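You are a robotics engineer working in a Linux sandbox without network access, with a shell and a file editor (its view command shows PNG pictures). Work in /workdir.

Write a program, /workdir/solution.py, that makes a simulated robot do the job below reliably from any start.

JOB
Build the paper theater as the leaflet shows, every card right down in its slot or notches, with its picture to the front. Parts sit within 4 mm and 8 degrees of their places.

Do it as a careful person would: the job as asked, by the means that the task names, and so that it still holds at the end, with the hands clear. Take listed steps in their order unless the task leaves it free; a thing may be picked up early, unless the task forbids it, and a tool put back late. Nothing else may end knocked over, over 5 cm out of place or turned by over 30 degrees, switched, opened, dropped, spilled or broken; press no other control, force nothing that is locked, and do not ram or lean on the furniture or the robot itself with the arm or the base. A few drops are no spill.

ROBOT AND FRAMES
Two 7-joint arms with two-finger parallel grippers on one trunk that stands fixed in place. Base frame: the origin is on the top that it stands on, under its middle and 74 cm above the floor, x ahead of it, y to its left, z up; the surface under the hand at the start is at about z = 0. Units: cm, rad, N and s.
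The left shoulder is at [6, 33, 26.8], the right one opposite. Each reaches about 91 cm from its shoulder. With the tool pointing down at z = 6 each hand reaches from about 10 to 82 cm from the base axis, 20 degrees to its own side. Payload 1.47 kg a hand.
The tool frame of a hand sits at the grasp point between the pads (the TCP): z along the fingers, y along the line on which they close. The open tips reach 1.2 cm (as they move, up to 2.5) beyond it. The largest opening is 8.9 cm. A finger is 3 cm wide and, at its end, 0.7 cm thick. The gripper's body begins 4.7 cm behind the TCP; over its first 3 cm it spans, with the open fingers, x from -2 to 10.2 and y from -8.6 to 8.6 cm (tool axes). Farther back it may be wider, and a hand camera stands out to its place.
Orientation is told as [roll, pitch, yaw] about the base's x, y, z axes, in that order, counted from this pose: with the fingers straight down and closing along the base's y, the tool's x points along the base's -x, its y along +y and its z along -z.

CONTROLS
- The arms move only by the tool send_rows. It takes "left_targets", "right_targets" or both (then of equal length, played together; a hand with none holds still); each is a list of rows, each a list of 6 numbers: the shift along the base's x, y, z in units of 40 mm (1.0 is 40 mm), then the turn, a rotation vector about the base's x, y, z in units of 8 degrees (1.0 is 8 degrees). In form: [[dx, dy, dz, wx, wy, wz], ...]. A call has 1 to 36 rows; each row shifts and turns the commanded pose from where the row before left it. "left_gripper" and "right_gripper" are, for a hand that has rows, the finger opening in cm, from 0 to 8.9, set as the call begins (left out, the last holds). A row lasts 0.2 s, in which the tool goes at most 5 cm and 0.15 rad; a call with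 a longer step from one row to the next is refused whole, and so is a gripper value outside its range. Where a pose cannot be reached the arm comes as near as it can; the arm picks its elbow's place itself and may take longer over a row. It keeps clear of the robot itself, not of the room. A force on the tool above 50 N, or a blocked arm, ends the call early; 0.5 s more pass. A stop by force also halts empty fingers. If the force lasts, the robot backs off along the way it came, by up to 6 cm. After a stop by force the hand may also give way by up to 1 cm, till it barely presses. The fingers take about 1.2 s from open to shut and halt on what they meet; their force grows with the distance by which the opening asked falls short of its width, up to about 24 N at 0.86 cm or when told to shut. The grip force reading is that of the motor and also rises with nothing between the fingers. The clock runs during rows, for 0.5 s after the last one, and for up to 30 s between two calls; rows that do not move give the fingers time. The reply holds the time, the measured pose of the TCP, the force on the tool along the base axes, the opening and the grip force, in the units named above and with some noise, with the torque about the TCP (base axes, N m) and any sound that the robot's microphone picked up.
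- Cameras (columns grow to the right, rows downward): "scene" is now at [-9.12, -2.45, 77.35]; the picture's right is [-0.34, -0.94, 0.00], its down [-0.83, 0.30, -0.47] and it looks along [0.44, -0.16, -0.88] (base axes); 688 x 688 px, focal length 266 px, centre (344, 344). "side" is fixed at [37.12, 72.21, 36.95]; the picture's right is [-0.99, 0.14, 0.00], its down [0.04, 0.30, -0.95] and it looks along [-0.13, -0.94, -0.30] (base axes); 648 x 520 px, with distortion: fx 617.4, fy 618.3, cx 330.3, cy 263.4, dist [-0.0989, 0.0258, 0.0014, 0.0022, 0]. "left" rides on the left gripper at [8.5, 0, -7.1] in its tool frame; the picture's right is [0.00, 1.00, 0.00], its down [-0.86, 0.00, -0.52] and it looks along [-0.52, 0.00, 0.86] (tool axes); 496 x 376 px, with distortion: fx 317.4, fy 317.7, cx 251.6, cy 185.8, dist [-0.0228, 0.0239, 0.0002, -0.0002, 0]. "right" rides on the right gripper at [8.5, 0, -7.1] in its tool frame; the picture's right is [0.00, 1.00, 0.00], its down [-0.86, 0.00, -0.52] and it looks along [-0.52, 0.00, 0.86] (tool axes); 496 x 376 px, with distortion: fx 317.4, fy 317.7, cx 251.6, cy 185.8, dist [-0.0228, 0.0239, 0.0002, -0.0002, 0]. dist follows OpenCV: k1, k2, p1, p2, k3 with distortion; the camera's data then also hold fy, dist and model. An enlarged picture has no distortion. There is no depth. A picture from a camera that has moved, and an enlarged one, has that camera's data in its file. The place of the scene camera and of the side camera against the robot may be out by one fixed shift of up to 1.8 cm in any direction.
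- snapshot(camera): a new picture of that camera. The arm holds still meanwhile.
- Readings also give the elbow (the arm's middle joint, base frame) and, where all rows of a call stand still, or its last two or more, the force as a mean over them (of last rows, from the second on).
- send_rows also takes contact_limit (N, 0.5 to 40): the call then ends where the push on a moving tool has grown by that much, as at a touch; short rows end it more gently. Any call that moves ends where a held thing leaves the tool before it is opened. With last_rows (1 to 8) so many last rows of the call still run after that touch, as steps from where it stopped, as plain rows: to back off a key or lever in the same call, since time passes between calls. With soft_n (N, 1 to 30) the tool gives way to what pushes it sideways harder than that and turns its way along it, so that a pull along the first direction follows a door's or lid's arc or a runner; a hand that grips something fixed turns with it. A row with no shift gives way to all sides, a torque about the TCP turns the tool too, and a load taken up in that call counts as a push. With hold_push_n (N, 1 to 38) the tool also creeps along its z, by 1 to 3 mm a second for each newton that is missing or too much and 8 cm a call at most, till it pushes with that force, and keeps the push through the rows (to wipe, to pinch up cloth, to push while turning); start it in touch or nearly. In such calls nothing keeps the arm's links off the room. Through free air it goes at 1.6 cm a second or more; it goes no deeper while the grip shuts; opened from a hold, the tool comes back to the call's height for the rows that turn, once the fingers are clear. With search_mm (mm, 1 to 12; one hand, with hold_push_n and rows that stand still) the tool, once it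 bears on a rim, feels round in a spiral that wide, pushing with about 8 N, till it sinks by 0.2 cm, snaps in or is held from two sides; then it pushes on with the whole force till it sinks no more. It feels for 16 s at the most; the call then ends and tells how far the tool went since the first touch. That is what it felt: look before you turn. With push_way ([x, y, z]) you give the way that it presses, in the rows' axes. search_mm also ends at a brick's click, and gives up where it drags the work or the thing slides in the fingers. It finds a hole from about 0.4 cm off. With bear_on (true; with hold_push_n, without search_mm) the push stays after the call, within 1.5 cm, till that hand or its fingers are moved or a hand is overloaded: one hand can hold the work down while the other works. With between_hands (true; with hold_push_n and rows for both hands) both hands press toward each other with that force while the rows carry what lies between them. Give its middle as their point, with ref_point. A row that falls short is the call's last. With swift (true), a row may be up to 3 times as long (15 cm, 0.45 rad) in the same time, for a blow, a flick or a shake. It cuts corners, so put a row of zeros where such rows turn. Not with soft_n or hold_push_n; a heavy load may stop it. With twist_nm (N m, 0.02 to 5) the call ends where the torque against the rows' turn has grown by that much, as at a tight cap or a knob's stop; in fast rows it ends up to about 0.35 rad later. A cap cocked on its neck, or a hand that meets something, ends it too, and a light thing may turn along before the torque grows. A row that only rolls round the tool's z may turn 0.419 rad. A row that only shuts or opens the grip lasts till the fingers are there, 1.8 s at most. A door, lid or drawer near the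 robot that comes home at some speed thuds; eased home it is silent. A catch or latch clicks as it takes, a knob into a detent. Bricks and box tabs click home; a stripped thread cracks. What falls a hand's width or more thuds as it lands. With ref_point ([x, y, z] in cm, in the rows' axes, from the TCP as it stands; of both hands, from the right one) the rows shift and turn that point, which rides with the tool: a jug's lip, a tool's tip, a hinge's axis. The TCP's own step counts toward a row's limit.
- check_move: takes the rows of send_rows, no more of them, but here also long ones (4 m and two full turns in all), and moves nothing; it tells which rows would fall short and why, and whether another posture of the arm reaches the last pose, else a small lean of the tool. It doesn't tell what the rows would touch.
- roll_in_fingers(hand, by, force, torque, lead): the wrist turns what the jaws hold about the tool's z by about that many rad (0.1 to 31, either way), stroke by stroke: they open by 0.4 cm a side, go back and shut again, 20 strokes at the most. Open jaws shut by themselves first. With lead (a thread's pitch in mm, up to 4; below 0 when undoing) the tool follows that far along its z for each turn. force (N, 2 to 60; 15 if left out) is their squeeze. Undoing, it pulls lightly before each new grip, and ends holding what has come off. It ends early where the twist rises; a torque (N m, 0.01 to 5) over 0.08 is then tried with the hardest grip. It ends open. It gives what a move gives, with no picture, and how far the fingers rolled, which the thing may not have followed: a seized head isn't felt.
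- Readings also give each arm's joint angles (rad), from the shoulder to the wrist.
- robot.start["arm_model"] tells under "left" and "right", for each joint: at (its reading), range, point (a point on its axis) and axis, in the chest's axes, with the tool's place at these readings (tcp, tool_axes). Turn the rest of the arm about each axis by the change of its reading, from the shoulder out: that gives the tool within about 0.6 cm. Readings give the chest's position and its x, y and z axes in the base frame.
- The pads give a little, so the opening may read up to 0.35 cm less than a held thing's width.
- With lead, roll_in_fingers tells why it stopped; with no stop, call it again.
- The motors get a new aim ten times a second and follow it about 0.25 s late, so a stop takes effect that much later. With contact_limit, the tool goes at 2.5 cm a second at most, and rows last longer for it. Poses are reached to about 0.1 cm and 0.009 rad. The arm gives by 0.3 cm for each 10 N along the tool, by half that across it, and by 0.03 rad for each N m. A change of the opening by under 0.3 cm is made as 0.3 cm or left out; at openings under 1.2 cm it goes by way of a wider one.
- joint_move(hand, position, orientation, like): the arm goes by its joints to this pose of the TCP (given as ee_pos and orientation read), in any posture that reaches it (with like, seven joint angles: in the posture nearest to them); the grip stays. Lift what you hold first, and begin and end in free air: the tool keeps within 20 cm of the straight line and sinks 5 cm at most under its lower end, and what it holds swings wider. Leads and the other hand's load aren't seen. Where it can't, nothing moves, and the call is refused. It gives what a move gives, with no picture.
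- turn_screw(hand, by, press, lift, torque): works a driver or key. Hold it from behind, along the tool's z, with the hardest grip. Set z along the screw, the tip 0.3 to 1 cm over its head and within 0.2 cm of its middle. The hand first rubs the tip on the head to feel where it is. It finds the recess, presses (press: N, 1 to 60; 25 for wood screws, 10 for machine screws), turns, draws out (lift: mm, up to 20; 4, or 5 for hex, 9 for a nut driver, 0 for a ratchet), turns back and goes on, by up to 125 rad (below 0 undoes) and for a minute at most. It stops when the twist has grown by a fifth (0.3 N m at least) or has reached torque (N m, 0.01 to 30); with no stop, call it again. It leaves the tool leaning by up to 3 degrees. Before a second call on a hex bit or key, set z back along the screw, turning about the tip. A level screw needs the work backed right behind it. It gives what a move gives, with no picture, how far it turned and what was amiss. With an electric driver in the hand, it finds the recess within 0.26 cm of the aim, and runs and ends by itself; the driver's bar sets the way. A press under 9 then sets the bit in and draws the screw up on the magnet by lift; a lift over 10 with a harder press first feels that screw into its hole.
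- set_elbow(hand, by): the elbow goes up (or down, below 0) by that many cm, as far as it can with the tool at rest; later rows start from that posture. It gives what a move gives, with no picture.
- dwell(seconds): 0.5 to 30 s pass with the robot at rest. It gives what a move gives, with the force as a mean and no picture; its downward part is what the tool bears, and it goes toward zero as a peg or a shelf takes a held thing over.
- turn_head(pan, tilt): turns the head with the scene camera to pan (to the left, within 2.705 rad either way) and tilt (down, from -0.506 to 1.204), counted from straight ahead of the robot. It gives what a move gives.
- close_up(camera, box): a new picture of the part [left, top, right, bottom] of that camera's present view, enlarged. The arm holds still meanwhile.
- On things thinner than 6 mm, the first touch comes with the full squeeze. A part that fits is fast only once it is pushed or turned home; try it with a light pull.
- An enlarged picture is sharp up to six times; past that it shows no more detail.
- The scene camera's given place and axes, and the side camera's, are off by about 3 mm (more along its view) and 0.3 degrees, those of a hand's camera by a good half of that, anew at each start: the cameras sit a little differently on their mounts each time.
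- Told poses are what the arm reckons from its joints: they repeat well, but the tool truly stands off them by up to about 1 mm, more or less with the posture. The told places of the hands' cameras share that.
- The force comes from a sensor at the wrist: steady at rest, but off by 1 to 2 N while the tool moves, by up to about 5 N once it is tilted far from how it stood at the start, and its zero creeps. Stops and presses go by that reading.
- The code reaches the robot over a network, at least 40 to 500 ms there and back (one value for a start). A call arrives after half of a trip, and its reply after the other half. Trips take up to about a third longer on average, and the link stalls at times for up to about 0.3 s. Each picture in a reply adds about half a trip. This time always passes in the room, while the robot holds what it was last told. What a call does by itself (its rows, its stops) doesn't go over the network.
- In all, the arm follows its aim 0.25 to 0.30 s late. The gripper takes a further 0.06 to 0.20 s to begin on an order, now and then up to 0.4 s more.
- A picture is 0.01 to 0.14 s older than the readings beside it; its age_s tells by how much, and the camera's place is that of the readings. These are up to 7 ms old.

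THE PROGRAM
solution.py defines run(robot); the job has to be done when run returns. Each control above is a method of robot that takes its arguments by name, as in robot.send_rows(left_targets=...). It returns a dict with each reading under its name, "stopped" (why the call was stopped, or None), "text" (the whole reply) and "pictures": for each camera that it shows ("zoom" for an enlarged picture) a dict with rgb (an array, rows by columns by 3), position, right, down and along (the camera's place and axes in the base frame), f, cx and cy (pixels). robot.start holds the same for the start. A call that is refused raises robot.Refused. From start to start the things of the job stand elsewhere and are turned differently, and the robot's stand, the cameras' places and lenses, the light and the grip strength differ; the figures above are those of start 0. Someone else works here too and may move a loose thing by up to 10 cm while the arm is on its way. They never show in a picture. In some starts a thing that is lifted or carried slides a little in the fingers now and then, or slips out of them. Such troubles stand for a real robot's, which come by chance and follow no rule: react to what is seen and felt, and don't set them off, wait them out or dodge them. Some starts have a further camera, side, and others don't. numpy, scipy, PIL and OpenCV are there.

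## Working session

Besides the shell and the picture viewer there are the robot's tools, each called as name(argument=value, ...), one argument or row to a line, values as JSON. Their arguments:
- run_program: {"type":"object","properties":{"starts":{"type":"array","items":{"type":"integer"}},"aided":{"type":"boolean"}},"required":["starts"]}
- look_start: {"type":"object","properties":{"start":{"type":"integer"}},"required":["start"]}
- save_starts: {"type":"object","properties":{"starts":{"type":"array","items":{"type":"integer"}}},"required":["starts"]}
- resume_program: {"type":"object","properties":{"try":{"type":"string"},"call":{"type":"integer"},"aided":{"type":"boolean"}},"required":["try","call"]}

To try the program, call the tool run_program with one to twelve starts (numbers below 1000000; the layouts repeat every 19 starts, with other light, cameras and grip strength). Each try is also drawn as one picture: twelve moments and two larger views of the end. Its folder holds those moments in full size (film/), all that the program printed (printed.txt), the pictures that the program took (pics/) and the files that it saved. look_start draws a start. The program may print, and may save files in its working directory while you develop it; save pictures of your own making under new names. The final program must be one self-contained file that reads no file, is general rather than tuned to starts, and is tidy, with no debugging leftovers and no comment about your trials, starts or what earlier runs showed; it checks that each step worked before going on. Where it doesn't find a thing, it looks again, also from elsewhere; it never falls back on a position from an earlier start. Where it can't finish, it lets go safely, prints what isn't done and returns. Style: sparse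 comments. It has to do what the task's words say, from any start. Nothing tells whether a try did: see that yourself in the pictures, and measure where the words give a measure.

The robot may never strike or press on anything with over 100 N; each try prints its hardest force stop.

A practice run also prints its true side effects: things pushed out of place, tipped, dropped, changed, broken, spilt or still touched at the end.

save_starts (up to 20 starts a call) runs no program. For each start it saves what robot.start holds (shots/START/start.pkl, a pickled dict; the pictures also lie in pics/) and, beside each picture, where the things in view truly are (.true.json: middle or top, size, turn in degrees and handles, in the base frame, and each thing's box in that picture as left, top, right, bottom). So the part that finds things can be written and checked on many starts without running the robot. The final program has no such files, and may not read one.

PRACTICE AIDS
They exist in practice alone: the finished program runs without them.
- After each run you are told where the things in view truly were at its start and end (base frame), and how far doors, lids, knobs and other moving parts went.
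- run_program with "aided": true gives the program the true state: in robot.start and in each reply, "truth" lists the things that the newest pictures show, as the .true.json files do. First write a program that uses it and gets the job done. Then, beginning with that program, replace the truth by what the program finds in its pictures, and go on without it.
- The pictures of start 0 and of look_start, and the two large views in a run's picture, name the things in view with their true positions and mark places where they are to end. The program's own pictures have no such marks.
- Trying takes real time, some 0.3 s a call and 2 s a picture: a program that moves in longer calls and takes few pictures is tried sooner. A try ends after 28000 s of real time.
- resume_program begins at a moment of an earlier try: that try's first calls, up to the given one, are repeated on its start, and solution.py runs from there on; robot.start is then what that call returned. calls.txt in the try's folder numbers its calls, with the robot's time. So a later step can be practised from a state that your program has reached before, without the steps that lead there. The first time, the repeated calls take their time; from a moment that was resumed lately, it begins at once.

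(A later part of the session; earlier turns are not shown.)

```bash
cd /workdir && cat src/c_vision2.py
```

```text
# ---------------------------------------------------------------- finding a fallen card

SLOT_KIND, HIDING_KIND = 4, 5
CELL = 0.35
IN_PLANE = np.array([1, 0.1, 1, 0.1, 1, 0.1])
GRID = np.array([144, 144, 60])


def sight_lines(view):
    """Unit vectors along every second pixel's line of sight."""
    rows, columns = np.mgrid[:view.rgb.shape[0]:2, :view.rgb.shape[1]:2]
    flat = (np.stack([columns, rows], -1) - view.centre) / view.focal
    flat = cv2.undistortPoints(flat.reshape(-1, 1, 2), np.eye(3), np.array(view.lens, float)).reshape(flat.shape)
    lines = np.insert(flat, 2, 1, axis=-1) @ view.pose[:3, :3].T
    return (lines / norm(lines)[..., None]).astype(np.float32)


def over_slots(board, local, half_width):
    return np.any([(np.abs(local[..., 0] - u) < half + half_width - MOUTH) & (np.abs(local[..., 1] - v) < half_width)
                   for u, v, half in board.slots], 0)


def known_hits(eye, lines, boards, cards, spheres):
    """For the table (kind 0), each board (1 to 3) and all else that is known: how far lines of sight go to it."""
    yield 0, -eye[2] / np.minimum(lines[..., 2], -1e-3)
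    for kind, board in enumerate(boards, 1):
        local, origin = lines @ board.pose[:3, :3] + 1e-9, apply(inverse(board.pose), eye)
        box = np.array([(-board.half_size[0], -board.half_size[1], 0), (*board.half_size, board.top)])
        ends = (box - origin)[:, None, None] / local
        near, far = ends.min(0).max(-1), ends.max(0).min(-1)
        reach = np.where(near < far, near, np.inf)
        yield kind, reach
        yield SLOT_KIND, np.where(over_slots(board, origin + near[..., None] * local, MOUTH), reach - 0.01, np.inf)
    for card in cards:
        local, origin = lines @ card.berth.pose[:3, :3] + 1e-9, apply(inverse(card.berth.pose), eye)
        widened = cv2.dilate(np.pad(card.mask, 5), np.ones((5, 5)))
        for side in np.linspace(-1, 1, 5) * (0.25 + 0.02 * card.height):
            reach = (side - origin[1]) / local[..., 1]
            pixels = ((origin + reach[..., None] * local)[..., ::2] * 10 + (105, 5)).astype(np.float32)
            yield HIDING_KIND, np.where(cv2.remap(widened, pixels, None, cv2.INTER_NEAREST) & (reach > 0), reach, np.inf)
    for *centre, radius in spheres[norm(spheres[:, :3] - eye) > spheres[:, 3] + 3]:
        along = lines @ (centre - eye)
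        inside = radius ** 2 + along ** 2 - norm(centre - eye) ** 2
        yield HIDING_KIND, np.where((inside > 0) & (along > 0), along - np.sqrt(np.abs(inside)), np.inf)


def rim_marks(view, card, others):
    """For those points of a standing card's pale top rim that are in sight, whether it shows there."""
    pose, eye = card.berth.pose, view.pose[:3, 3]
    rim = Edges(*map(upright, outline_samples(card.loops[:1], 0.2, 0.05)))
    points = rim.points[(facing(rim, view.eye(pose)) > 0.4) & (rim.points[:, 2] > max(0.6 * card.height, 3.3))]
    if not len(points):
        return []
    sight = apply(pose, points) - eye
    reach = np.min([reach for _, reach in known_hits(eye, (sight / norm(sight)[:, None])[None], [], others, MAST_SPHERES)], 0)
    lean = round(0.5 * card.height) if card.berth.is_slot else 4
    colours, clear = view.sample(apply(pose, points[:, None] + np.arange(-9 - lean, 10 + lean)[:, None] * (0, 0.05, 0)))
    pale = np.log(colours @ PALE + 15)[clear.all(1) & (reach[0] > norm(sight))]
    marks = pale[:, 9:-9] - np.minimum(pale[:, :-18], pale[:, 18:]) > 0.15
    return list(max(marks.T, key=np.sum))


class Sighting:
    """A view compared with the known scene, at half its resolution."""

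    def __init__(self, view, boards, cards, spheres, middle):
        self.view, eye, lines = view, view.pose[:3, 3], sight_lines(view)
        self.depth = np.where(view.clear[::2, ::2], np.inf, 0).astype(np.float32)
        self.kinds = np.full(self.depth.shape, HIDING_KIND, np.uint8)
        for kind, reach in known_hits(eye, lines, boards, cards, spheres):
            self.kinds[reach < self.depth] = kind
            self.depth = np.minimum(self.depth, reach, dtype=np.float32)
        colours = np.log(cv2.GaussianBlur(view.rgb, (0, 0), 0.8) + 8)
        self.strange = self.strangeness(colours[::2, ::2], norm((eye + lines * self.depth[..., None] - middle)[..., :2]) < 26)
        slope = np.hypot(*(norm(cv2.Sobel(colours, -1, *way)) for way in ((1, 0), (0, 1)))) / 8
        slope = cv2.dilate(slope, np.ones((5, 5)))[::2, ::2]
        self.plain = (cv2.morphologyEx(self.kinds, cv2.MORPH_GRADIENT, np.ones((3, 3))) == 0) & (self.kinds < SLOT_KIND)
        self.edgy = np.tanh((slope - 1.5 * np.median(slope) - 0.02) / 0.06) * ~grown(~self.plain, 3)

    def strangeness(self, colours, near):
        """From -1 where the table's, a board's or a slot's own colour shows to 1 where it does not; 0 if unknown."""
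        shade = colours.mean(-1)
        tint = colours - shade[..., None]
        strange, judged = np.ones(shade.shape, np.float32), np.zeros(shade.shape, bool)
        for kind in range(SLOT_KIND):
            region = self.kinds == kind
            sample = near & ~grown(~region, 3)
            if sample.sum() < 80:
                continue
            light = shade - np.median(shade[sample])
            terms = np.stack([np.ones_like(light), np.clip(light, -1.2, 0.3)], -1)
            off = norm(tint - np.median(tint[sample], axis=0))
            for _ in range(3):
                alike = sample & (off < 2.5 * np.median(off[sample]))
                usual = np.linalg.solve(terms[alike].T @ terms[alike] + np.diag([0, 3.0]), terms[alike].T @ tint[alike])
                off = norm(tint - terms @ usual)
            odd = np.clip(off / (1.6 * np.median(off[sample]) + 0.015 + 0.05 * short_of(light, -0.3)) - 1.8, -1, 1)
            odd = np.maximum(odd, np.clip((np.abs(light) - 0.6) / 0.3, -1, 0.3 if kind else -1))
            around = grown(region, 5)
            if kind:
                slots = around & (self.kinds == SLOT_KIND)
                odd[slots] = np.clip((cv2.erode(light, np.ones((3, 3))) + 0.45) / 0.2, -1, 1)[slots]
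                region |= slots
            strange[around] = np.minimum(strange, odd)[around]
            judged |= region
        rims = grown(self.kinds == 0, 3) & grown((self.kinds > 0) & (self.kinds < SLOT_KIND), 3)
        return np.where(rims, np.minimum(strange, 0), strange) * judged

    def shows_things_at(self, points):
        things = grown(~grown(self.strange < 0.3, 3), 7)
        return self.at(points, things)[1] > 0

    def at(self, points, *maps):
        """Which of a grid of points are in front of the known scene, and the maps' values there."""
        pixels = (self.view.project(points) / 2).astype(np.float32)
        depth, *values = (cv2.remap(np.float32(one), pixels, None, cv2.INTER_NEAREST) for one in (self.depth, *maps))
        return norm(points - self.view.pose[:3, 3]) < depth + 0.4, *values


class Hunt:
    """The search for a card round a place: its sightings vote in a grid for what is inside, outside and on it."""

    def __init__(self, card, middle, boards, overview):
        self.card, self.middle, self.boards, self.sightings = card, middle, boards, []
        self.centre = card.centre
        self.corner = np.r_[np.subtract(middle[:2], GRID[:2] * CELL / 2), -2 * CELL]
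        self.cells = (np.indices(GRID, np.float32).reshape(3, -1, GRID[2]).transpose(1, 2, 0) + 0.5) * CELL + self.corner
        self.votes = np.zeros((3, *self.cells.shape[:2]), np.float32)
        self.free = ~overview.shows_things_at(self.cells)
        self.solid = self.cells[..., 2] < -CELL / 2
        for board in boards:
            local = apply(inverse(board.pose), self.cells)
            self.solid |= ((np.abs(local[..., :2]) < np.subtract(board.half_size, 0.3)).all(-1)
                           & (local[..., 2] < board.top - 0.3) & ~over_slots(board, local, 0.55))
        rim, outward = outline_samples(card.loops, 0.2)
        ring = upright(rim + 0.6 * outward)
        ring = ring[norm(ring[:, None] - upright(rim)).min(1) > 0.5]
        self.probes = np.vstack([spread_over(points, 60) for points in (card.inside, ring, upright(rim))]) - self.centre

    def add(self, sighting):
        self.sightings.append(sighting)
        strange = sighting.strange
        if self.card.is_like_wood:
            strange = np.where((sighting.kinds > 0) & (sighting.kinds < SLOT_KIND), np.maximum(strange, 0.15 * strange), strange)
        in_sight, strange, edgy = sighting.at(self.cells, strange, sighting.edgy)
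        self.votes += (in_sight & self.free) * np.array([strange, -np.maximum(strange, 0) - 0.7 * np.maximum(edgy, 0), edgy])

    def guesses(self, random, count):
        """Poses of the card's middle: anyhow where the votes are, flat on any top, and along the slots."""
        poses = np.tile(np.eye(4), (3, count, 1, 1))
        anyhow, flat, slotted = poses
        inside = (self.votes[0] * ~self.solid).reshape(GRID)
        weights = np.maximum(inside - np.maximum(uniform_filter(inside, 21), 0), 0.01).ravel().astype(float) ** 3
        a, b, c = self.cells.reshape(-1, 3)[random.choice(len(weights), (3, count), p=weights / weights.sum())]
        normal = np.cross(b - a, c - a) + random.normal(size=(count, 3))
        across = np.cross(normal, random.normal(size=(count, 3)))
        for column, axis in enumerate((across, normal, np.cross(across, normal))):
            anyhow[:, :3, column] = axis / norm(axis)[:, None]
        anyhow[:, :3, 3] = a - (anyhow[:, :3, :3] @ self.probes[random.integers(60, size=count), :, None])[..., 0]
        angles = np.stack([random.choice([-1, 1], count) * np.pi / 2, random.uniform(-np.pi, np.pi, count)], 1)
        flat[:, :3, :3] = Rotation.from_euler("xz", angles).as_matrix()
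        flat[:, :3, 3] = anyhow[:, :3, 3]
        flat[count // 2:, :2, 3] = self.corner[:2] + CELL * GRID[:2] * random.uniform(0.15, 0.85, (count - count // 2, 2))
        flat[:, 2, 3] = top_under(self.boards, flat[:, :3, 3]) + HALF_THICK
        slots = np.array([board.pose @ shift(u, v, board.top - 1.4) for board in self.boards for u, v, _ in board.slots])
        angles = np.stack([random.uniform(-np.pi, np.pi, count) * random.integers(2, size=count),
                           random.integers(2, size=count) * np.pi], 1)
        slotted[:, :3, :3] = Rotation.from_euler("yz", angles).as_matrix()
        slotted[:, 0, 3] = random.uniform(-9, 9, count)
        slotted[:, 2, 3] = -(slotted[:, 2, :3] @ self.probes[120:].T).min(1)
        slotted[:] = slots[random.integers(len(slots), size=count)] @ slotted
        return poses

    def scores(self, votes, poses):
        poses = (shift(*-self.corner) @ poses).astype(np.float32) / CELL
        cells = poses[:, :3, :3] @ np.float32(self.probes.T) + poses[:, :3, 3:]
        x, y, z = (np.clip(cells[:, axis].astype(np.int32), 0, GRID[axis] - 1) for axis in range(3))
        return votes[np.repeat([0, 1, 2], 60), x, y, z].sum(1) / 60

    def candidates(self):
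        """The best guesses of each sort climb the votes by random steps; yields those that end unlike each other."""
        random = np.random.default_rng(len(self.sightings))
        sharp = self.votes / len(self.sightings)
        sharp[0] -= 2 * self.solid + 0.008 * norm(self.cells[..., :2] - self.middle[:2])
        sharp = np.pad(sharp.reshape(3, *GRID)[:, 1:-1, 1:-1, :-1], ((0, 0), (1, 1), (1, 1), (0, 1)), constant_values=-0.3)
        soft = gaussian_filter(sharp, (0, 0.9, 0.9, 0.9))
        arms = np.sqrt(np.sum(self.probes ** 2, 1).mean() - np.mean(self.probes ** 2, 0)) + 0.5
        for poses, freedom in zip(self.guesses(random, 50000), (np.ones(6), IN_PLANE, IN_PLANE)):
            scores = np.concatenate([self.scores(soft, part) for part in np.array_split(poses, 12)])
            for votes, kept, rounds, step in ((soft, 2000, 20, 0.7), (soft, 400, 40, 0.4), (sharp, 80, 100, 0.2)):
                poses = poses[self.unlike(poses, scores, kept, 0.6 + step)]
                scores = self.scores(votes, poses)
                for _ in range(rounds):
                    moves = random.normal(size=(len(poses), 6)) * random.integers(2, size=(len(poses), 6)) * step * freedom
                    steps = np.tile(np.eye(4), (len(poses), 1, 1))
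                    steps[:, :3, :3], steps[:, :3, 3] = Rotation.from_rotvec(moves[:, 3:] / arms).as_matrix(), moves[:, :3]
                    tried = poses @ steps
                    new = self.scores(votes, tried)
                    poses[new > scores], scores = tried[new > scores], np.maximum(new, scores)
            for best in {*self.unlike(poses, scores, 6, 0.8), *self.unlike(poses, scores, 10, 3)}:
                yield poses[best] @ shift(*-self.centre), scores[best]

    def unlike(self, poses, scores, count, apart):
        """The best poses, without those that are close to a better one."""
        order = np.argsort(-scores)[:4 * count + 200]
        marks = (poses[order, :3] @ np.insert(self.probes[120::15], 3, 1, axis=1).T).reshape(len(order), -1)
        pairs = KDTree(marks).query_pairs(2 * apart, output_type="ndarray")
        return np.delete(order, pairs.max(1))[:count]

    def fitted(self, pose, prior):
        """Fits the card's edges in all the sightings at once."""
        middle = CARD_PLANE @ shift(self.centre[0], self.centre[2])
        plane, total = pose @ middle, np.zeros(6)
        for reach in (0.7, 0.5, 0.35, 0.25, 0.18):
            rows, offs, shown, telling = [np.zeros((0, 6))], [[]], [np.zeros(0, bool)], [[]]
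            for sighting in self.sightings:
                eye = sighting.view.eye(plane)
                edges = card_edges(self.card, sighting.view.eye(plane @ inverse(middle) @ CARD_PLANE))
                edges = edges._replace(points=edges.points - (self.centre[0], self.centre[2], 0))
                edges = chosen(edges, sighting.at(apply(plane, edges.points[None]))[0][0])
                if abs(eye[2]) > 0.2 * norm(eye) and len(edges.points):
                    seen, off, shows = nearest_edges(sighting.view, plane, edges, None, reach)
                    lever = levers(seen, eye)
                    rows.append(lever / norm(lever[:, :3])[:, None])
                    offs.append(off / norm(lever[:, :3]))
                    shown.append(shows)
                    near_face = seen.points[:, 2] * eye[2] > 0
                    telling.append(near_face * sighting.at(apply(plane, seen.points[None]), sighting.plain)[1][0] if len(off) else [])
            rows, offs, shown = np.vstack(rows), np.concatenate(offs), np.concatenate(shown)
            move = robust_solve(rows[shown], offs[shown], 0.3 * reach, prior, total)
            total += move
            plane = plane @ nudge(move)
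        telling = np.concatenate(telling)
        good = telling @ (shown & (np.abs(offs - rows @ move) < 0.09))
        return Fit(plane @ inverse(middle), good / (telling.sum() + 25), good)

    def fits(self):
        """The candidates, fitted freely and, where they lie low, flat on what is under them, with their ranks."""
        for guess, score in self.candidates():
            pose, quality, _ = self.fitted(guess, (0.5, 0.5, 0.5, 0.1, 0.1, 0.1))
            yield quality + score / 3, pose
            centre, normal = apply(pose, self.centre), pose[:3, 1] * np.sign(pose[2, 1])
            level = top_under(self.boards, centre) + HALF_THICK
            if normal[2] > 0.85 and abs(centre[2] - level) < 1.2:
                righting = np.cross(normal, (0, 0, 1)) / np.sinc(math.acos(min(normal[2], 1)) / np.pi)
                flat = shift(*centre[:2], level) @ turn(*righting) @ shift(*-centre) @ pose
                pose, quality, _ = self.fitted(flat, (0.5, 0.5, 1e-4, 1e-5, 1e-5, 0.1))
                if top_under(self.boards, apply(pose, self.card.inside)).max() < level:
                    yield quality + score / 3 + 0.08, pose

    def unsteadiness(self, pose, props):
        """From 0 to 1, by how far the card's middle lies outside of the places where something bears it."""
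        points = apply(pose, self.card.points)
        borne = np.minimum(points[:, 2] - top_under(self.boards, points), props.query(points)[0] - 0.2) < 0.55
        if not borne.any():
            return 1
        hull = cv2.convexHull(np.float32(points[borne, :2]))
        return np.clip(-cv2.pointPolygonTest(hull, apply(pose, self.centre)[:2].tolist(), True) - 0.8, 0, 1)

    def verdict(self, standing, doubted):
        """The likeliest pose, its rank and its lead; an unsteady pose, or one that came to nothing, ranks lower."""
        props = KDTree(np.vstack([(0, 0, 0)] + [apply(card.berth.pose, card.points) for card in standing]))
        ranked = [(rank - 0.2 * self.unsteadiness(pose, props) - 0.08 * sum(self.card.mismatch(pose, other) < 0.3 for other in doubted), pose)
                  for rank, pose in self.fits()]
        rank, pose = max(ranked, key=lambda item: item[0])
        rival = max([other_rank for other_rank, other in ranked if self.card.mismatch(pose, other) > 1.5], default=0)
        return pose, rank, rank - rival


def top_under(boards, points):
    """The height of the board or table under points."""
    return np.max([board.top * (np.abs(apply(inverse(board.pose), points)[..., :2]) < board.half_size).all(-1)
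                   for board in boards], 0)
```

```bash
cd /workdir && cp -r src bak/src_v12 && awk 'length>120{print FILENAME":"FNR": "$0}' src/*.py; grep -n "#" src/*.py | grep -v "# -----"
```

```text
src/b_arm.py:170:         self.fixed = {hand: np.vstack([MAST_SPHERES, self.arms[other_hand(hand)].spheres(PARKED[None])[0] + (0, 0, 0, 2.2)])
src/b_arm.py:229:         path = path[[0, -1]] if (lack < np.minimum(allowed, (2, 9, 9))).all() else self.detour(hand, path, carried, allowed)
src/b_arm.py:261:         place = shift(15, 9 * side, 29) @ turn(z=deg(20) * side) @ turn(y=deg(30)) @ shift(z=short_of(11.5, load[:, 2].max()))
src/b_arm.py:269:             pose = shift(*target) @ turn(z=bearing + deg(swerve)) @ turn(y=-deg(slant)) @ TOOL_DOWN @ shift(4.5, 0, -22.5)
src/b_arm.py:271:                 station = self.station(hand, shift(z=short_of(pose[2, 3], CRUISE + 2)) @ pose, carried=knuckles(WIDE_OPEN))
src/b_arm.py:277:         points = np.vstack([apply(card.berth.pose, card.points) for card in self.cards if card.berth and card is not skip])
src/c_vision.py:62:     solids = np.array([corners((a, b, -1, 1, max(low, floor), high)) for a, b, low, high in card.strips if high > floor])
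src/c_vision.py:137:     edges = flat_edges(card.loops, math.copysign(HALF_THICK, eye[2]), 0.08 * math.sqrt(card.half_width + card.height), 0.06)
src/c_vision.py:221:     return view.behind([solid for card, local in cards for solid in card_solids(card, pose @ local, board.top - local[2, 3])])
src/c_vision.py:241:     return max((fit_from(pose @ shift(*height * eye / eye[2]), reach) for height in heights), key=lambda fit: fit.quality)
src/c_vision.py:290:             fits += [fit_card(view, card, guess, 0.5, 0.05) for guess in held_guesses(view, card, tool @ turn(z=flip), 3)]
src/c_vision.py:308:     fit = refine(view, vote(view, back, edges, 0.3 * likeness, 0.7, 0), edges, likeness, (0.3, 0.3, 1e-4, 1e-4, 1e-4, 1e-4))
src/c_vision.py:354:     x, y = (centre + np.arange(-extent, extent + cell, cell) for centre, extent in zip(middle, np.add(span, half * cell)))
src/c_vision.py:369:         scores[np.abs(wrap(2 * (yaws - yaws[k]))) < 1.2, max(row - 12, 0):row + 13, max(column - 12, 0):column + 13] = -1
src/c_vision2.py:42:             yield HIDING_KIND, np.where(cv2.remap(widened, pixels, None, cv2.INTER_NEAREST) & (reach > 0), reach, np.inf)
src/c_vision2.py:57:     reach = np.min([reach for _, reach in known_hits(eye, (sight / norm(sight)[:, None])[None], [], others, MAST_SPHERES)], 0)
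src/c_vision2.py:76:         self.strange = self.strangeness(colours[::2, ::2], norm((eye + lines * self.depth[..., None] - middle)[..., :2]) < 26)
src/c_vision2.py:129:         self.cells = (np.indices(GRID, np.float32).reshape(3, -1, GRID[2]).transpose(1, 2, 0) + 0.5) * CELL + self.corner
src/c_vision2.py:146:             strange = np.where((sighting.kinds > 0) & (sighting.kinds < SLOT_KIND), np.maximum(strange, 0.15 * strange), strange)
src/c_vision2.py:148:         self.votes += (in_sight & self.free) * np.array([strange, -np.maximum(strange, 0) - 0.7 * np.maximum(edgy, 0), edgy])
src/c_vision2.py:165:         flat[count // 2:, :2, 3] = self.corner[:2] + CELL * GRID[:2] * random.uniform(0.15, 0.85, (count - count // 2, 2))
src/c_vision2.py:167:         slots = np.array([board.pose @ shift(u, v, board.top - 1.4) for board in self.boards for u, v, _ in board.slots])
src/c_vision2.py:187:         sharp = np.pad(sharp.reshape(3, *GRID)[:, 1:-1, 1:-1, :-1], ((0, 0), (1, 1), (1, 1), (0, 1)), constant_values=-0.3)
src/c_vision2.py:196:                     moves = random.normal(size=(len(poses), 6)) * random.integers(2, size=(len(poses), 6)) * step * freedom
src/c_vision2.py:198:                     steps[:, :3, :3], steps[:, :3, 3] = Rotation.from_rotvec(moves[:, 3:] / arms).as_matrix(), moves[:, :3]
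src/c_vision2.py:230:                     telling.append(near_face * sighting.at(apply(plane, seen.points[None]), sighting.plain)[1][0] if len(off) else [])
src/c_vision2.py:265:         ranked = [(rank - 0.2 * self.unsteadiness(pose, props) - 0.08 * sum(self.card.mismatch(pose, other) < 0.3 for other in doubted), pose)
src/c_vision3.py:139:         return sum((3 + 2 * (hand == its_hand)) * are_close(tool, other, 2.5, 0.4) + 1.5 * are_close(tool, other, 1.5, 4)
src/c_vision3.py:163:                     options += [(cost + self.hand_cost(hand) + self.doubt(hand, tool), hand, grip, flip, tool, GAPE + wider)
src/c_vision3.py:278:                 yield costs[k] + 6 * abs(lean) + 4 * chatter ** 2 + 12 * (1 - count / len(moves)), motions[:count] @ tool
src/c_vision3.py:299:                         if min(box_distance(hand_boxes(0), apply(inverse(ready), points - (0, 0, up))) for up in (0, 2)) > 0.3:
src/c_vision3.py:300:                             yield 12 * (1 - likeness + hindered ** 0.5) + 4 * lean, np.array([ready, *motions @ touching @ stance])
src/c_vision3.py:303:         """The best way to get the card a stage on; a turn, and the last bit to the very edge, are stages of their own."""
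src/c_vision3.py:311:             count = min(count, 4 + np.argmax([self.terrain.under(rim + (x, y, 0)).max() < 0.3 for x, y, _ in way] + [True]))
src/c_vision3.py:323:                 options += [(cost + 12 * (1 - count / len(tools)) + 8 / count + self.hand_cost(hand) + self.doubt(hand, tools[0]),
src/c_vision3.py:331:                 station = self.planner.station(hand, tools[0], CRUISE + 3 - tools[0, 2, 3], self.terrain, tools[::-3][::-1])
src/c_vision3.py:347:             options.append((crowding ** 2 + 0.1 * math.hypot(x - 8, y - 16 * planner.arms[hand].side), shift(x, y) @ tool))
src/d_rig.py:83:             if self.rows(hand, self.steps(hand, ahead, 0.5)[0], contact_limit=limit) or are_close(start, self.tool(hand), 0.3, 1):
src/e_job.py:52:         for q in self.planner.route(hand, self.rig.joints(hand), posture, knuckles(self.rig.opening(hand)) if load is None else load):
src/e_job.py:134:                 if fit.quality > 0.65 + 8 / (fit.count + 1) and (last is not None or self.is_known_by_its_cards(view, fit, cards)):
src/e_job.py:137:             best = max(fits, key=lambda fit: fit.quality + fit.count / 500 - 0.4 * is_a_slot_off(view, board, fit.pose, cards))
src/e_job.py:155:                 poses = [shift(x, y, 36) @ turn(z=yaw) @ shift(-12) @ TOOL_DOWN for yaw in np.radians([0, 60, -60, 180])]
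src/e_job.py:280:                     marks[card] += rim_marks(sighting.view, card, [other for other in self.standing() if other is not card])
src/e_job.py:383:         for show in sorted(self.planner.show_stations(hand, self.load(hand)), key=lambda show: norm(show.posture - ends).sum()):
src/e_job.py:412:         """Pushes the card along a path, and again after a stop while that gains ground; gives its height above a goal."""
src/e_job.py:499:         landing = self.planner.landing(card, self.hand, self.hold, card.seats if misses < 2 else [], card.rests if misses < 4 else [])
src/b_arm.py:9:# Spheres (link, x, y, z, radius) round the right arm stretched upward, from its shoulder.
src/c_vision.py:227:        # With both rails on, the frame hides the base and is fitted in its stead.
src/c_vision3.py:276:                # Dragged along the line on which they close, the fingers chatter.
src/e_job.py:83:# Bearings from which to look for a fallen card, and how sure of its pose one must be to stop after them.
```

```bash
cd /workdir && cat src/b_arm.py | sed -n 160,345p
```

```text
    return inverse(shift(grip.u, 0, grip.z) @ turn(y=grip.lean) @ turn(z=flip) @ ON_TIPTOE)


class Planner:
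    """Chooses hands, grips and postures that keep clear of the robot and of what stands about."""

    def __init__(self, start, base, cards):
        self.arms = {hand: Kinematics(hand, start) for hand in HANDS}
        self.base, self.cards = base, cards
        self.random = np.random.default_rng(0)
        self.fixed = {hand: np.vstack([MAST_SPHERES, self.arms[other_hand(hand)].spheres(PARKED[None])[0] + (0, 0, 0, 2.2)])
                      for hand in HANDS}

    def leaflet_gap(self, spheres):
        """The leaflet leans back from somewhere behind the base."""
        base = self.base
        foot = 43.0
        if base.pose is not None:
            foot = max(foot, base.pose[0, 3] + np.abs(base.pose[0, :2]) @ base.half_size + 1)
        x, z, radius = spheres[..., 0], spheres[..., 2], spheres[..., 3]
        return (np.maximum(0.81 * (foot - x) + 0.59 * z, z - 27) - radius).min(-1)

    def gaps(self, hand, q, carried=None, terrain=None):
        """The gaps of the arm and its load to the robot itself, to the room and to the table."""
        arm = self.arms[hand]
        spheres, links = arm.spheres(q), arm.links
        if carried is not None:
            tools = arm.tool_poses(q)
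            load = carried @ tools[:, :3, :3].transpose(0, 2, 1) + tools[:, None, :3, 3]
            spheres = np.concatenate([spheres, np.pad(load, ((0, 0), (0, 0), (0, 1)))], 1)
            links = np.r_[links, [7] * len(carried)]
        body = np.minimum.reduce([sphere_gap(spheres[:, links >= 5], spheres[:, links <= 2]) - 1.3,
                                  sphere_gap(spheres[:, links == 7], spheres[:, (links == 3) | (links == 4)]),
                                  sphere_gap(spheres[:, links >= 2], self.fixed[hand])])
        bottoms, wrist = spheres[..., 2] - spheres[..., 3], (links >= 3) & (links <= 6)
        if terrain:
            room = (bottoms - terrain.around(spheres))[:, wrist].min(1)
        else:
            room = np.minimum(self.leaflet_gap(spheres), bottoms[:, wrist].min(1) - 15)
        return body, np.minimum(room, (WALL - spheres[..., 0] - spheres[..., 3]).min(1)), bottoms[:, links == 7].min(1)

    def lacks(self, hand, paths, carried):
        """How much the three gaps fall short along paths of postures."""
        q = np.linspace(paths[:, :-1], paths[:, 1:], 12, axis=2)
        gaps = np.transpose(self.gaps(hand, q.reshape(-1, 7), carried))
        return short_of(gaps, (2, 1, 18)).reshape(len(paths), -1, 3)

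    def detour(self, hand, straight, carried, allowed):
        """Bends a path by random changes of its inner postures, till it is clear."""
        arm, paths = self.arms[hand], straight[None]
        for spread in [0.5, 0.25, 0.1] + [1.2, 1.2, 0.6, 0.3, 0.15, 0.1] * 8:
            tries = paths[self.random.integers(len(paths), size=60)] if spread < 1 else np.tile(straight, (120, 1, 1))
            changes = self.random.normal(size=(len(tries), 2, 7)) + 1.5 * self.random.normal(size=(len(tries), 1, 7))
            changes *= self.random.random((len(tries), 1, 7)) < 0.5
            tries[:, 1:3] += spread * changes * (0.3, 0.5, 0.5, 0.5, 0.6, 0.6, 1.2)
            paths = np.vstack([paths, np.clip(tries, arm.low + 0.03, arm.high - 0.03)])
            lack = self.lacks(hand, paths, carried)
            costs = 4 * lack.sum(2).mean(1) + 2 * lack.max(1).sum(1) + norm(np.diff(paths, axis=1)).sum(1)
            order = np.argsort(costs + 3 * (lack > allowed).any((1, 2)))
            paths = paths[order[:8]]
            if spread == 0.1 and (lack[order[0]] <= allowed).all():
                break
        return paths[0]

    def route(self, hand, start, goal, carried):
        """Postures through which the arm swings to a goal, clear of the robot and above all that stands about."""
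        path = np.linspace(start, goal, 4)
        lack = self.lacks(hand, path[None], carried)[0]
        allowed = np.maximum(lack[0], lack[-1]) + 0.5
        path = path[[0, -1]] if (lack < np.minimum(allowed, (2, 9, 9))).all() else self.detour(hand, path, carried, allowed)
        for a, b in zip(path, path[1:]):
            first, middle, last = self.arms[hand].tool_poses(np.linspace(a, b, 3))[:, :3, 3]
            yield from np.linspace(a, b, 2 + int(math.sqrt(norm(middle - (first + last) / 2) / 16)))[1:]

    def station(self, hand, low, rise=0.0, terrain=None, onward=(), carried=None):
        """The best posture from which the tool goes straight down to a pose, and on through others."""
        arm = self.arms[hand]
        lowest, reached, _ = arm.solve(arm.seeds(low), low, 18, free=True)
        cost = np.zeros(reached.sum())
        for poses in (onward, [shift(z=height) @ low for height in np.linspace(0, rise, 1 + math.ceil(rise / 5))]):
            q = lowest[reached]
            for pose in poses:
                if not (cost < 99).any():
                    return Station(99, low, None)
                q, there, nimble = arm.solve(q, pose, 3)
                body, room, _ = self.gaps(hand, q, carried, terrain)
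                cost = np.maximum(cost, 99 * (~there | (body < 0) | (np.abs(q[:, 4]) > 2))
                                  + 0.6 * short_of(body, 4) ** 2 + 0.6 * short_of(room, 2) ** 2
                                  + 150 * short_of(arm.joint_room(q), 0.25) ** 2 + 200 * short_of(nimble, 0.2) ** 2
                                  + 0.15 * (q[:, 2] ** 2 + q[:, 4] ** 2))
        return Station(cost.min(), low, q[cost.argmin()])

    def best_station(self, hand, poses):
        station = min((self.station(hand, pose) for pose in poses), key=by_cost)
        if station.cost > TOO_COSTLY:
            raise OutOfReach(f"the {hand} hand does not reach a place to look from")
        return station

    def show_stations(self, hand, load):
        """Stations in front of the boards at which either face of a held card is turned to the head camera."""
        side = self.arms[hand].side
        place = shift(15, 9 * side, 29) @ turn(z=deg(20) * side) @ turn(y=deg(30)) @ shift(z=short_of(11.5, load[:, 2].max()))
        stations = [self.station(hand, place @ turn(z=yaw) @ TOOL_DOWN) for yaw in (np.pi / 2, -np.pi / 2)]
        return [station for station in stations if station.cost < TOO_COSTLY]

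    def view_station(self, hand, target, bearing):
        """A station from which a hand's camera looks at a point, slanting down along about this bearing."""
        best = Station(8, None, None)
        for cost, swerve, slant in ((0, 0, 15), (1, 25, 15), (1, -25, 15), (1.5, 0, 0), (3, 40, 10), (3, -40, 10)):
            pose = shift(*target) @ turn(z=bearing + deg(swerve)) @ turn(y=-deg(slant)) @ TOOL_DOWN @ shift(4.5, 0, -22.5)
            if cost < best.cost and pose[0, 3] > 6:
                station = self.station(hand, shift(z=short_of(pose[2, 3], CRUISE + 2)) @ pose, carried=knuckles(WIDE_OPEN))
                best = min(best, station._replace(cost=station.cost + cost), key=by_cost)
        return best

    def card_gap(self, tool, opening, skip):
        """The gap of the gripper to the standing cards on its way down to a pose."""
        points = np.vstack([apply(card.berth.pose, card.points) for card in self.cards if card.berth and card is not skip])
        points = points[norm(points[:, :2] - tool[:2, 3]) < 20]
        boxes = hand_boxes(opening)
        return min(box_distance(boxes, apply(inverse(shift(z=up) @ tool), points))
                   for up in (0, 1, 2.5, 5, 8)) - HALF_THICK

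    def card_station(self, card, hand, hold, pose, opening, wanted_gap, limit=TOO_COSTLY):
        """The station above the tool's pose for a card's pose; hold is the card's pose in the tool frame."""
        tool = pose @ inverse(hold)
        crowding = 20 * short_of(self.card_gap(tool, opening, card), wanted_gap) ** 2
        if crowding > limit:
            return Station(99, tool, None)
        station = self.station(hand, tool, max(CRUISE - pose[2, 3], 9))
        return station._replace(cost=station.cost + crowding)

    def landing(self, card, hand, hold, seats, rests, limit=TOO_COSTLY):
        """The best berth for a card held so: a seat, or else a rest in a holder, where it can be taken anew."""
        best = Landing(limit, None, None, None)
        choices = ([(0, seat, release) for seat in seats for release in card.releases]
                   + [(DETOUR, rest, np.eye(4)) for rest in rests])
        for cost, berth, release in choices:
            pose = berth.pose @ release
            lowest = min(apply(pose @ inverse(hold), corners(box))[:, 2].min() for box in hand_boxes(RELEASE_OPENING))
            gap = self.card_gap(pose @ inverse(hold), RELEASE_OPENING, card)
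            if cost < best.cost and lowest > berth.board.top + 0.05 and gap > DEEPEST_TOUCH:
                station = self.card_station(card, hand, hold, pose, RELEASE_OPENING, 0.3, best.cost - cost)
                best = min(best, Landing(cost + station.cost + release[2, 3], berth, release, station), key=by_cost)
        return best

    def press_plan(self, card, joints):
        """The hand, the card's pose in its frame and the station for pressing on a card's highest point."""
        options = []
        for hand in HANDS:
            for yaw in np.radians([0, 90, 180, 270]):
                hold = inverse(shift(card.crown, 0, card.height) @ turn(z=yaw) @ ON_TIPTOE)
                station = self.card_station(card, hand, hold, card.berth.pose, 0, 0.5)
                if station.cost < TOO_COSTLY:
                    options.append((station.cost + 0.3 * norm(station.posture - joints[hand]), hand, hold, station))
        if not options:
            raise Trouble("no hand reaches the card's top")
        return min(options, key=lambda option: option[0])[1:]

    def plan(self, card, failed):
        """The best way to take a card from its holder; ways like those that have failed count as worse."""
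        places = [card.berth.pose[:3, 3], self.base.pose[:3, 3]]
        rests = [rest for rest in card.rests[::2] if rest.board is not card.berth.board]
        options = []
        for hand in HANDS:
            far = sum(short_of(55, norm(place - self.arms[hand].points[0])) for place in places)
            for grip in card.grips:
                for flip in (0, np.pi):
                    hold = holding(grip, flip)
                    doubt = sum(2 + 6 * np.allclose(plan.hold, hold) for plan in failed if plan.hand == hand)
                    camera_above = hold[0, 2] > -0.1
                    if camera_above:
                        options.append((0.03 * far + grip.cost + doubt, hand, hold))
        best = Plan(TOO_COSTLY, *[None] * 4)
        for cost, hand, hold in sorted(options, key=lambda option: option[0]):
            if cost + 0.3 >= best.cost:
                break
            pick = self.card_station(card, hand, hold, card.berth.pose, pick_opening(card), 0.5, best.cost - cost)
            cost += pick.cost
            if cost < best.cost:
                landing = self.landing(card, hand, hold, card.seats, rests, best.cost - cost)
                if landing.berth:
                    best = Plan(cost + landing.cost, hand, hold, pick, landing)
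        if best.hand is None:
            raise Trouble("no hand reaches both the card and its place")
        return best
```

```bash
cd /workdir && sed -n '56,66p;132,142p;216,312p;345,369p' src/c_vision.py
```

```text
def hand_solids(tool, opening, count=None):
    return [apply(tool, corners(box)) for box in hand_boxes(opening)[:count]]


def card_solids(card, pose, floor=0.0, lean=0.02):
    """Convex pieces that cover a card above a height, with room for a slight lean."""
    solids = np.array([corners((a, b, -1, 1, max(low, floor), high)) for a, b, low, high in card.strips if high > floor])
    solids[..., 1] *= HALF_THICK + lean * solids[..., 2]
    return list(apply(pose, solids))


    return joined(parts)


def card_edges(card, eye):
    """A card's outline in its own plane: that of the near face, and of the far one where it shows."""
    edges = flat_edges(card.loops, math.copysign(HALF_THICK, eye[2]), 0.08 * math.sqrt(card.half_width + card.height), 0.06)
    far = chosen(edges, facing(edges, eye) > 0.35)
    return joined([edges, Edges(far.points * (1, 1, -1), far.normals)])


def edge_strength(view, pose, edges, offsets, inside, blur=1.0):
    across = np.abs(seen.normals[:, 0]) > 0.7
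    return Fit(pose, min((good[part].sum() + 2) / (part.sum() + 2) for part in (across, ~across)), good.sum())


def without_cards(view, board, pose, cards):
    return view.behind([solid for card, local in cards for solid in card_solids(card, pose @ local, board.top - local[2, 3])])


def fit_board(view, board, pose, cards, reach):
    """Fits a board near a pose; cards are (card, pose on the board) for those that stand on it."""
    def model(at):
        # With both rails on, the frame hides the base and is fitted in its stead.
        if sum(local[2, 3] > board.top for _, local in cards) > 1:
            return view, at, rim_edges(cards), PALE
        return without_cards(view, board, at, cards), at, board_edges(board, view.eye(at)), WOOD

    def fit_from(at, span):
        while span > 0.3:
            at = vote(*model(at), span, span / 14)
            span /= 4
        return refine(*model(at), (0.1, 0.1, 0.5 if from_head else 0.001 * eye[2], 1e-4, 1e-4, 0.01))

    eye = view.eye(pose)
    from_head = eye[2] > 60
    heights = (0, -1.2, 1.2) if from_head and reach else (0,)
    return max((fit_from(pose @ shift(*height * eye / eye[2]), reach) for height in heights), key=lambda fit: fit.quality)


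def fit_card(view, card, pose, reach, swing):
    """Fits a card's outline in the plane in which it is expected."""
    middle = shift(y=card.height / 2)
    plane = pose @ CARD_PLANE
    edges = card_edges(card, view.eye(plane))
    about_middle = edges._replace(points=edges.points - middle[:3, 3])
    while reach > 0.2:
        plane = vote(view, plane @ middle, about_middle, None, reach, swing) @ inverse(middle)
        reach, swing = reach / 3.5, swing / 3.5
    fit = refine(view, plane, edges, None, (0.3, 0.3, 1, 1e-4, 1e-4, 0.05))
    sight = view.eye(fit.pose @ middle)
    onto_plane = shift(*-(inverse(plane) @ fit.pose)[2, 3] * sight / sight[2])
    return fit._replace(pose=fit.pose @ onto_plane @ inverse(CARD_PLANE))


def held_guesses(view, card, tool, count):
    """Poses between the pads, turned by any angle, at which much of a card's outline shows."""
    cell, half = 0.15, 200
    grid = np.stack(np.meshgrid(*[np.arange(-half, half + 1) * cell] * 2), -1)
    colours, clear = view.sample(apply(tool, upright(grid)))
    along_z, along_x = np.gradient(np.log(cv2.GaussianBlur(colours, (0, 0), 0.8) + 15), axis=(0, 1))
    slopes = (along_x + 1j * along_z) ** 2
    field = (slopes.sum(-1) / (np.abs(slopes).sum(-1) + 0.004) * ~grown(~clear, 3)).ravel()
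    rim, outward = (spread_over(column, 100) for column in outline_samples(card.loops, 0.1))
    pads = upright(np.mgrid[-card.half_width - 2:card.half_width + 2:0.2, -2:card.height + 2:0.2].reshape(2, -1).T)
    scores, poses = [], []
    for angle in np.arange(0, 2 * np.pi, 0.25 / norm(card.points - card.centre).max()):
        rim_cells, pad_cells = (np.rint(apply(turn(y=angle), points) / cell).astype(int) @ (1, 0, len(grid))
                                for points in (upright(rim), pads))
        ways = apply(turn(y=angle), upright(outward)) @ (1, 0, -1j)
        matches = (field[rim_cells - pad_cells[:, None] + field.size // 2] @ ways ** 2).real
        scores.append(matches.max())
        poses.append(tool @ turn(y=angle) @ shift(*-pads[matches.argmax()]))
    peaks = np.where(scores == maximum_filter1d(scores, 7, mode="wrap"), scores, 0)
    return [poses[best] for best in np.argsort(-peaks)[:count]]


def fit_held(view, card, tool, hold):
    """Fits a held card, which may have slid or hang by its very rim; a fallen one may face the other way."""
    def rank(fit):
        agrees = not card.facing_known and shows_a_picture(view, card, fit.pose) == (view.eye(fit.pose)[1] < 0)
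        return fit.quality + 1.5 * fit.count / max(other.count + 1 for other in fits) + 0.4 * agrees

    fits = [fit_card(view, card, tool @ hold, 0.7, 0.08)]
    if fits[0].quality < 0.9 or not card.facing_known:
        for flip in [np.pi * (hold[1, 1] < 0)] if card.facing_known else (0, np.pi):
            fits += [fit_card(view, card, guess, 0.5, 0.05) for guess in held_guesses(view, card, tool @ turn(z=flip), 3)]
    if max(fits, key=rank).quality < 0.76:
        for sag in np.copysign((0.1, 0.2), tool[2, 1]):
            hinge = tool @ shift(z=TIP) @ turn(x=sag) @ shift(z=-TIP) @ inverse(tool)
            fit = fit_card(view, card, hinge @ tool @ hold, 1, 0.15)
            fits.append(fit._replace(pose=inverse(hinge) @ fit.pose))
    return max(fits, key=rank)


def fit_finger(view, tool):
    """The pose of a tool, shut on a card, at which its nearer finger shows."""
    back = tool @ shift(-0.025, math.copysign(0.87, view.eye(tool)[1]), TIP - 0.055) @ CARD_PLANE
    outline = flat_edges([[(-1.55, -3.7), (1.55, -3.7), (1.55, 0), (-1.55, 0)]], 0, 0.15, 0.35)
    edges = chosen(outline, outline.normals[:, 1] > -0.5)
    own_colour = np.median(view.sample(apply(back, edges.points[None] / 2 - (0, 1, 0)))[0][0], axis=0)
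    view = copy.copy(view)
    view.rgb = np.dstack([100 * np.tanh(norm(np.log((view.rgb + 15) / (own_colour + 15))) / 0.7)] * 3)
    likeness = -np.ones(3) / 3
    fit = refine(view, vote(view, back, edges, 0.3 * likeness, 0.7, 0), edges, likeness, (0.3, 0.3, 1e-4, 1e-4, 1e-4, 1e-4))
    return fit.pose @ inverse(back) @ tool if fit.quality > 0.65 else tool


def camera_fix(views, board, pose):
    """Whether the wood goes on beyond the front or the back of a board at this pose."""
    view, (a, b) = without_cards(view, board, pose, cards), board.half_size
    strips = [[[(u, v, z) for u in np.linspace(1 - a, a - 1, 20)] for z in (0, board.top)] for v in (-b - 1.3, b + 1.3)]
    return any(woodiness(view, apply(pose, strip)).min(0).mean() > 0.6 for strip in strips)


def board_guesses(view, board, middle, span, count):
    """Poses round a middle at which a patch of wood of a board's size shows."""
    cell, half = 0.5, 30
    x, y = (centre + np.arange(-extent, extent + cell, cell) for centre, extent in zip(middle, np.add(span, half * cell)))
    wood = woodiness(view, np.stack(np.broadcast_arrays(x[None], y[:, None], board.top), -1))
    grid = np.stack(np.meshgrid(*[np.arange(-half, half + 1) * cell] * 2), -1)
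    yaws = np.radians(np.arange(0, 180, 5))
    scores = []
    for yaw in yaws:
        out = (np.abs(grid @ turn(z=yaw)[:2, :2]) - board.half_size).max(-1)
        template = 0.3 * (out < 0) + 0.7 * ((out < 0) & (out > -2)) - 1.0 * ((out > 0) & (out < 2))
        scores.append(cv2.matchTemplate(wood, (template / np.abs(template).sum()).astype(np.float32), cv2.TM_CCORR))
    scores = np.array(scores)
    for _ in range(count):
        k, row, column = np.unravel_index(scores.argmax(), scores.shape)
        if scores[k, row, column] < 0.2:
            return
        yield planar(x[column + half], y[row + half], yaws[k])
        scores[np.abs(wrap(2 * (yaws - yaws[k]))) < 1.2, max(row - 12, 0):row + 13, max(column - 12, 0):column + 13] = -1
```

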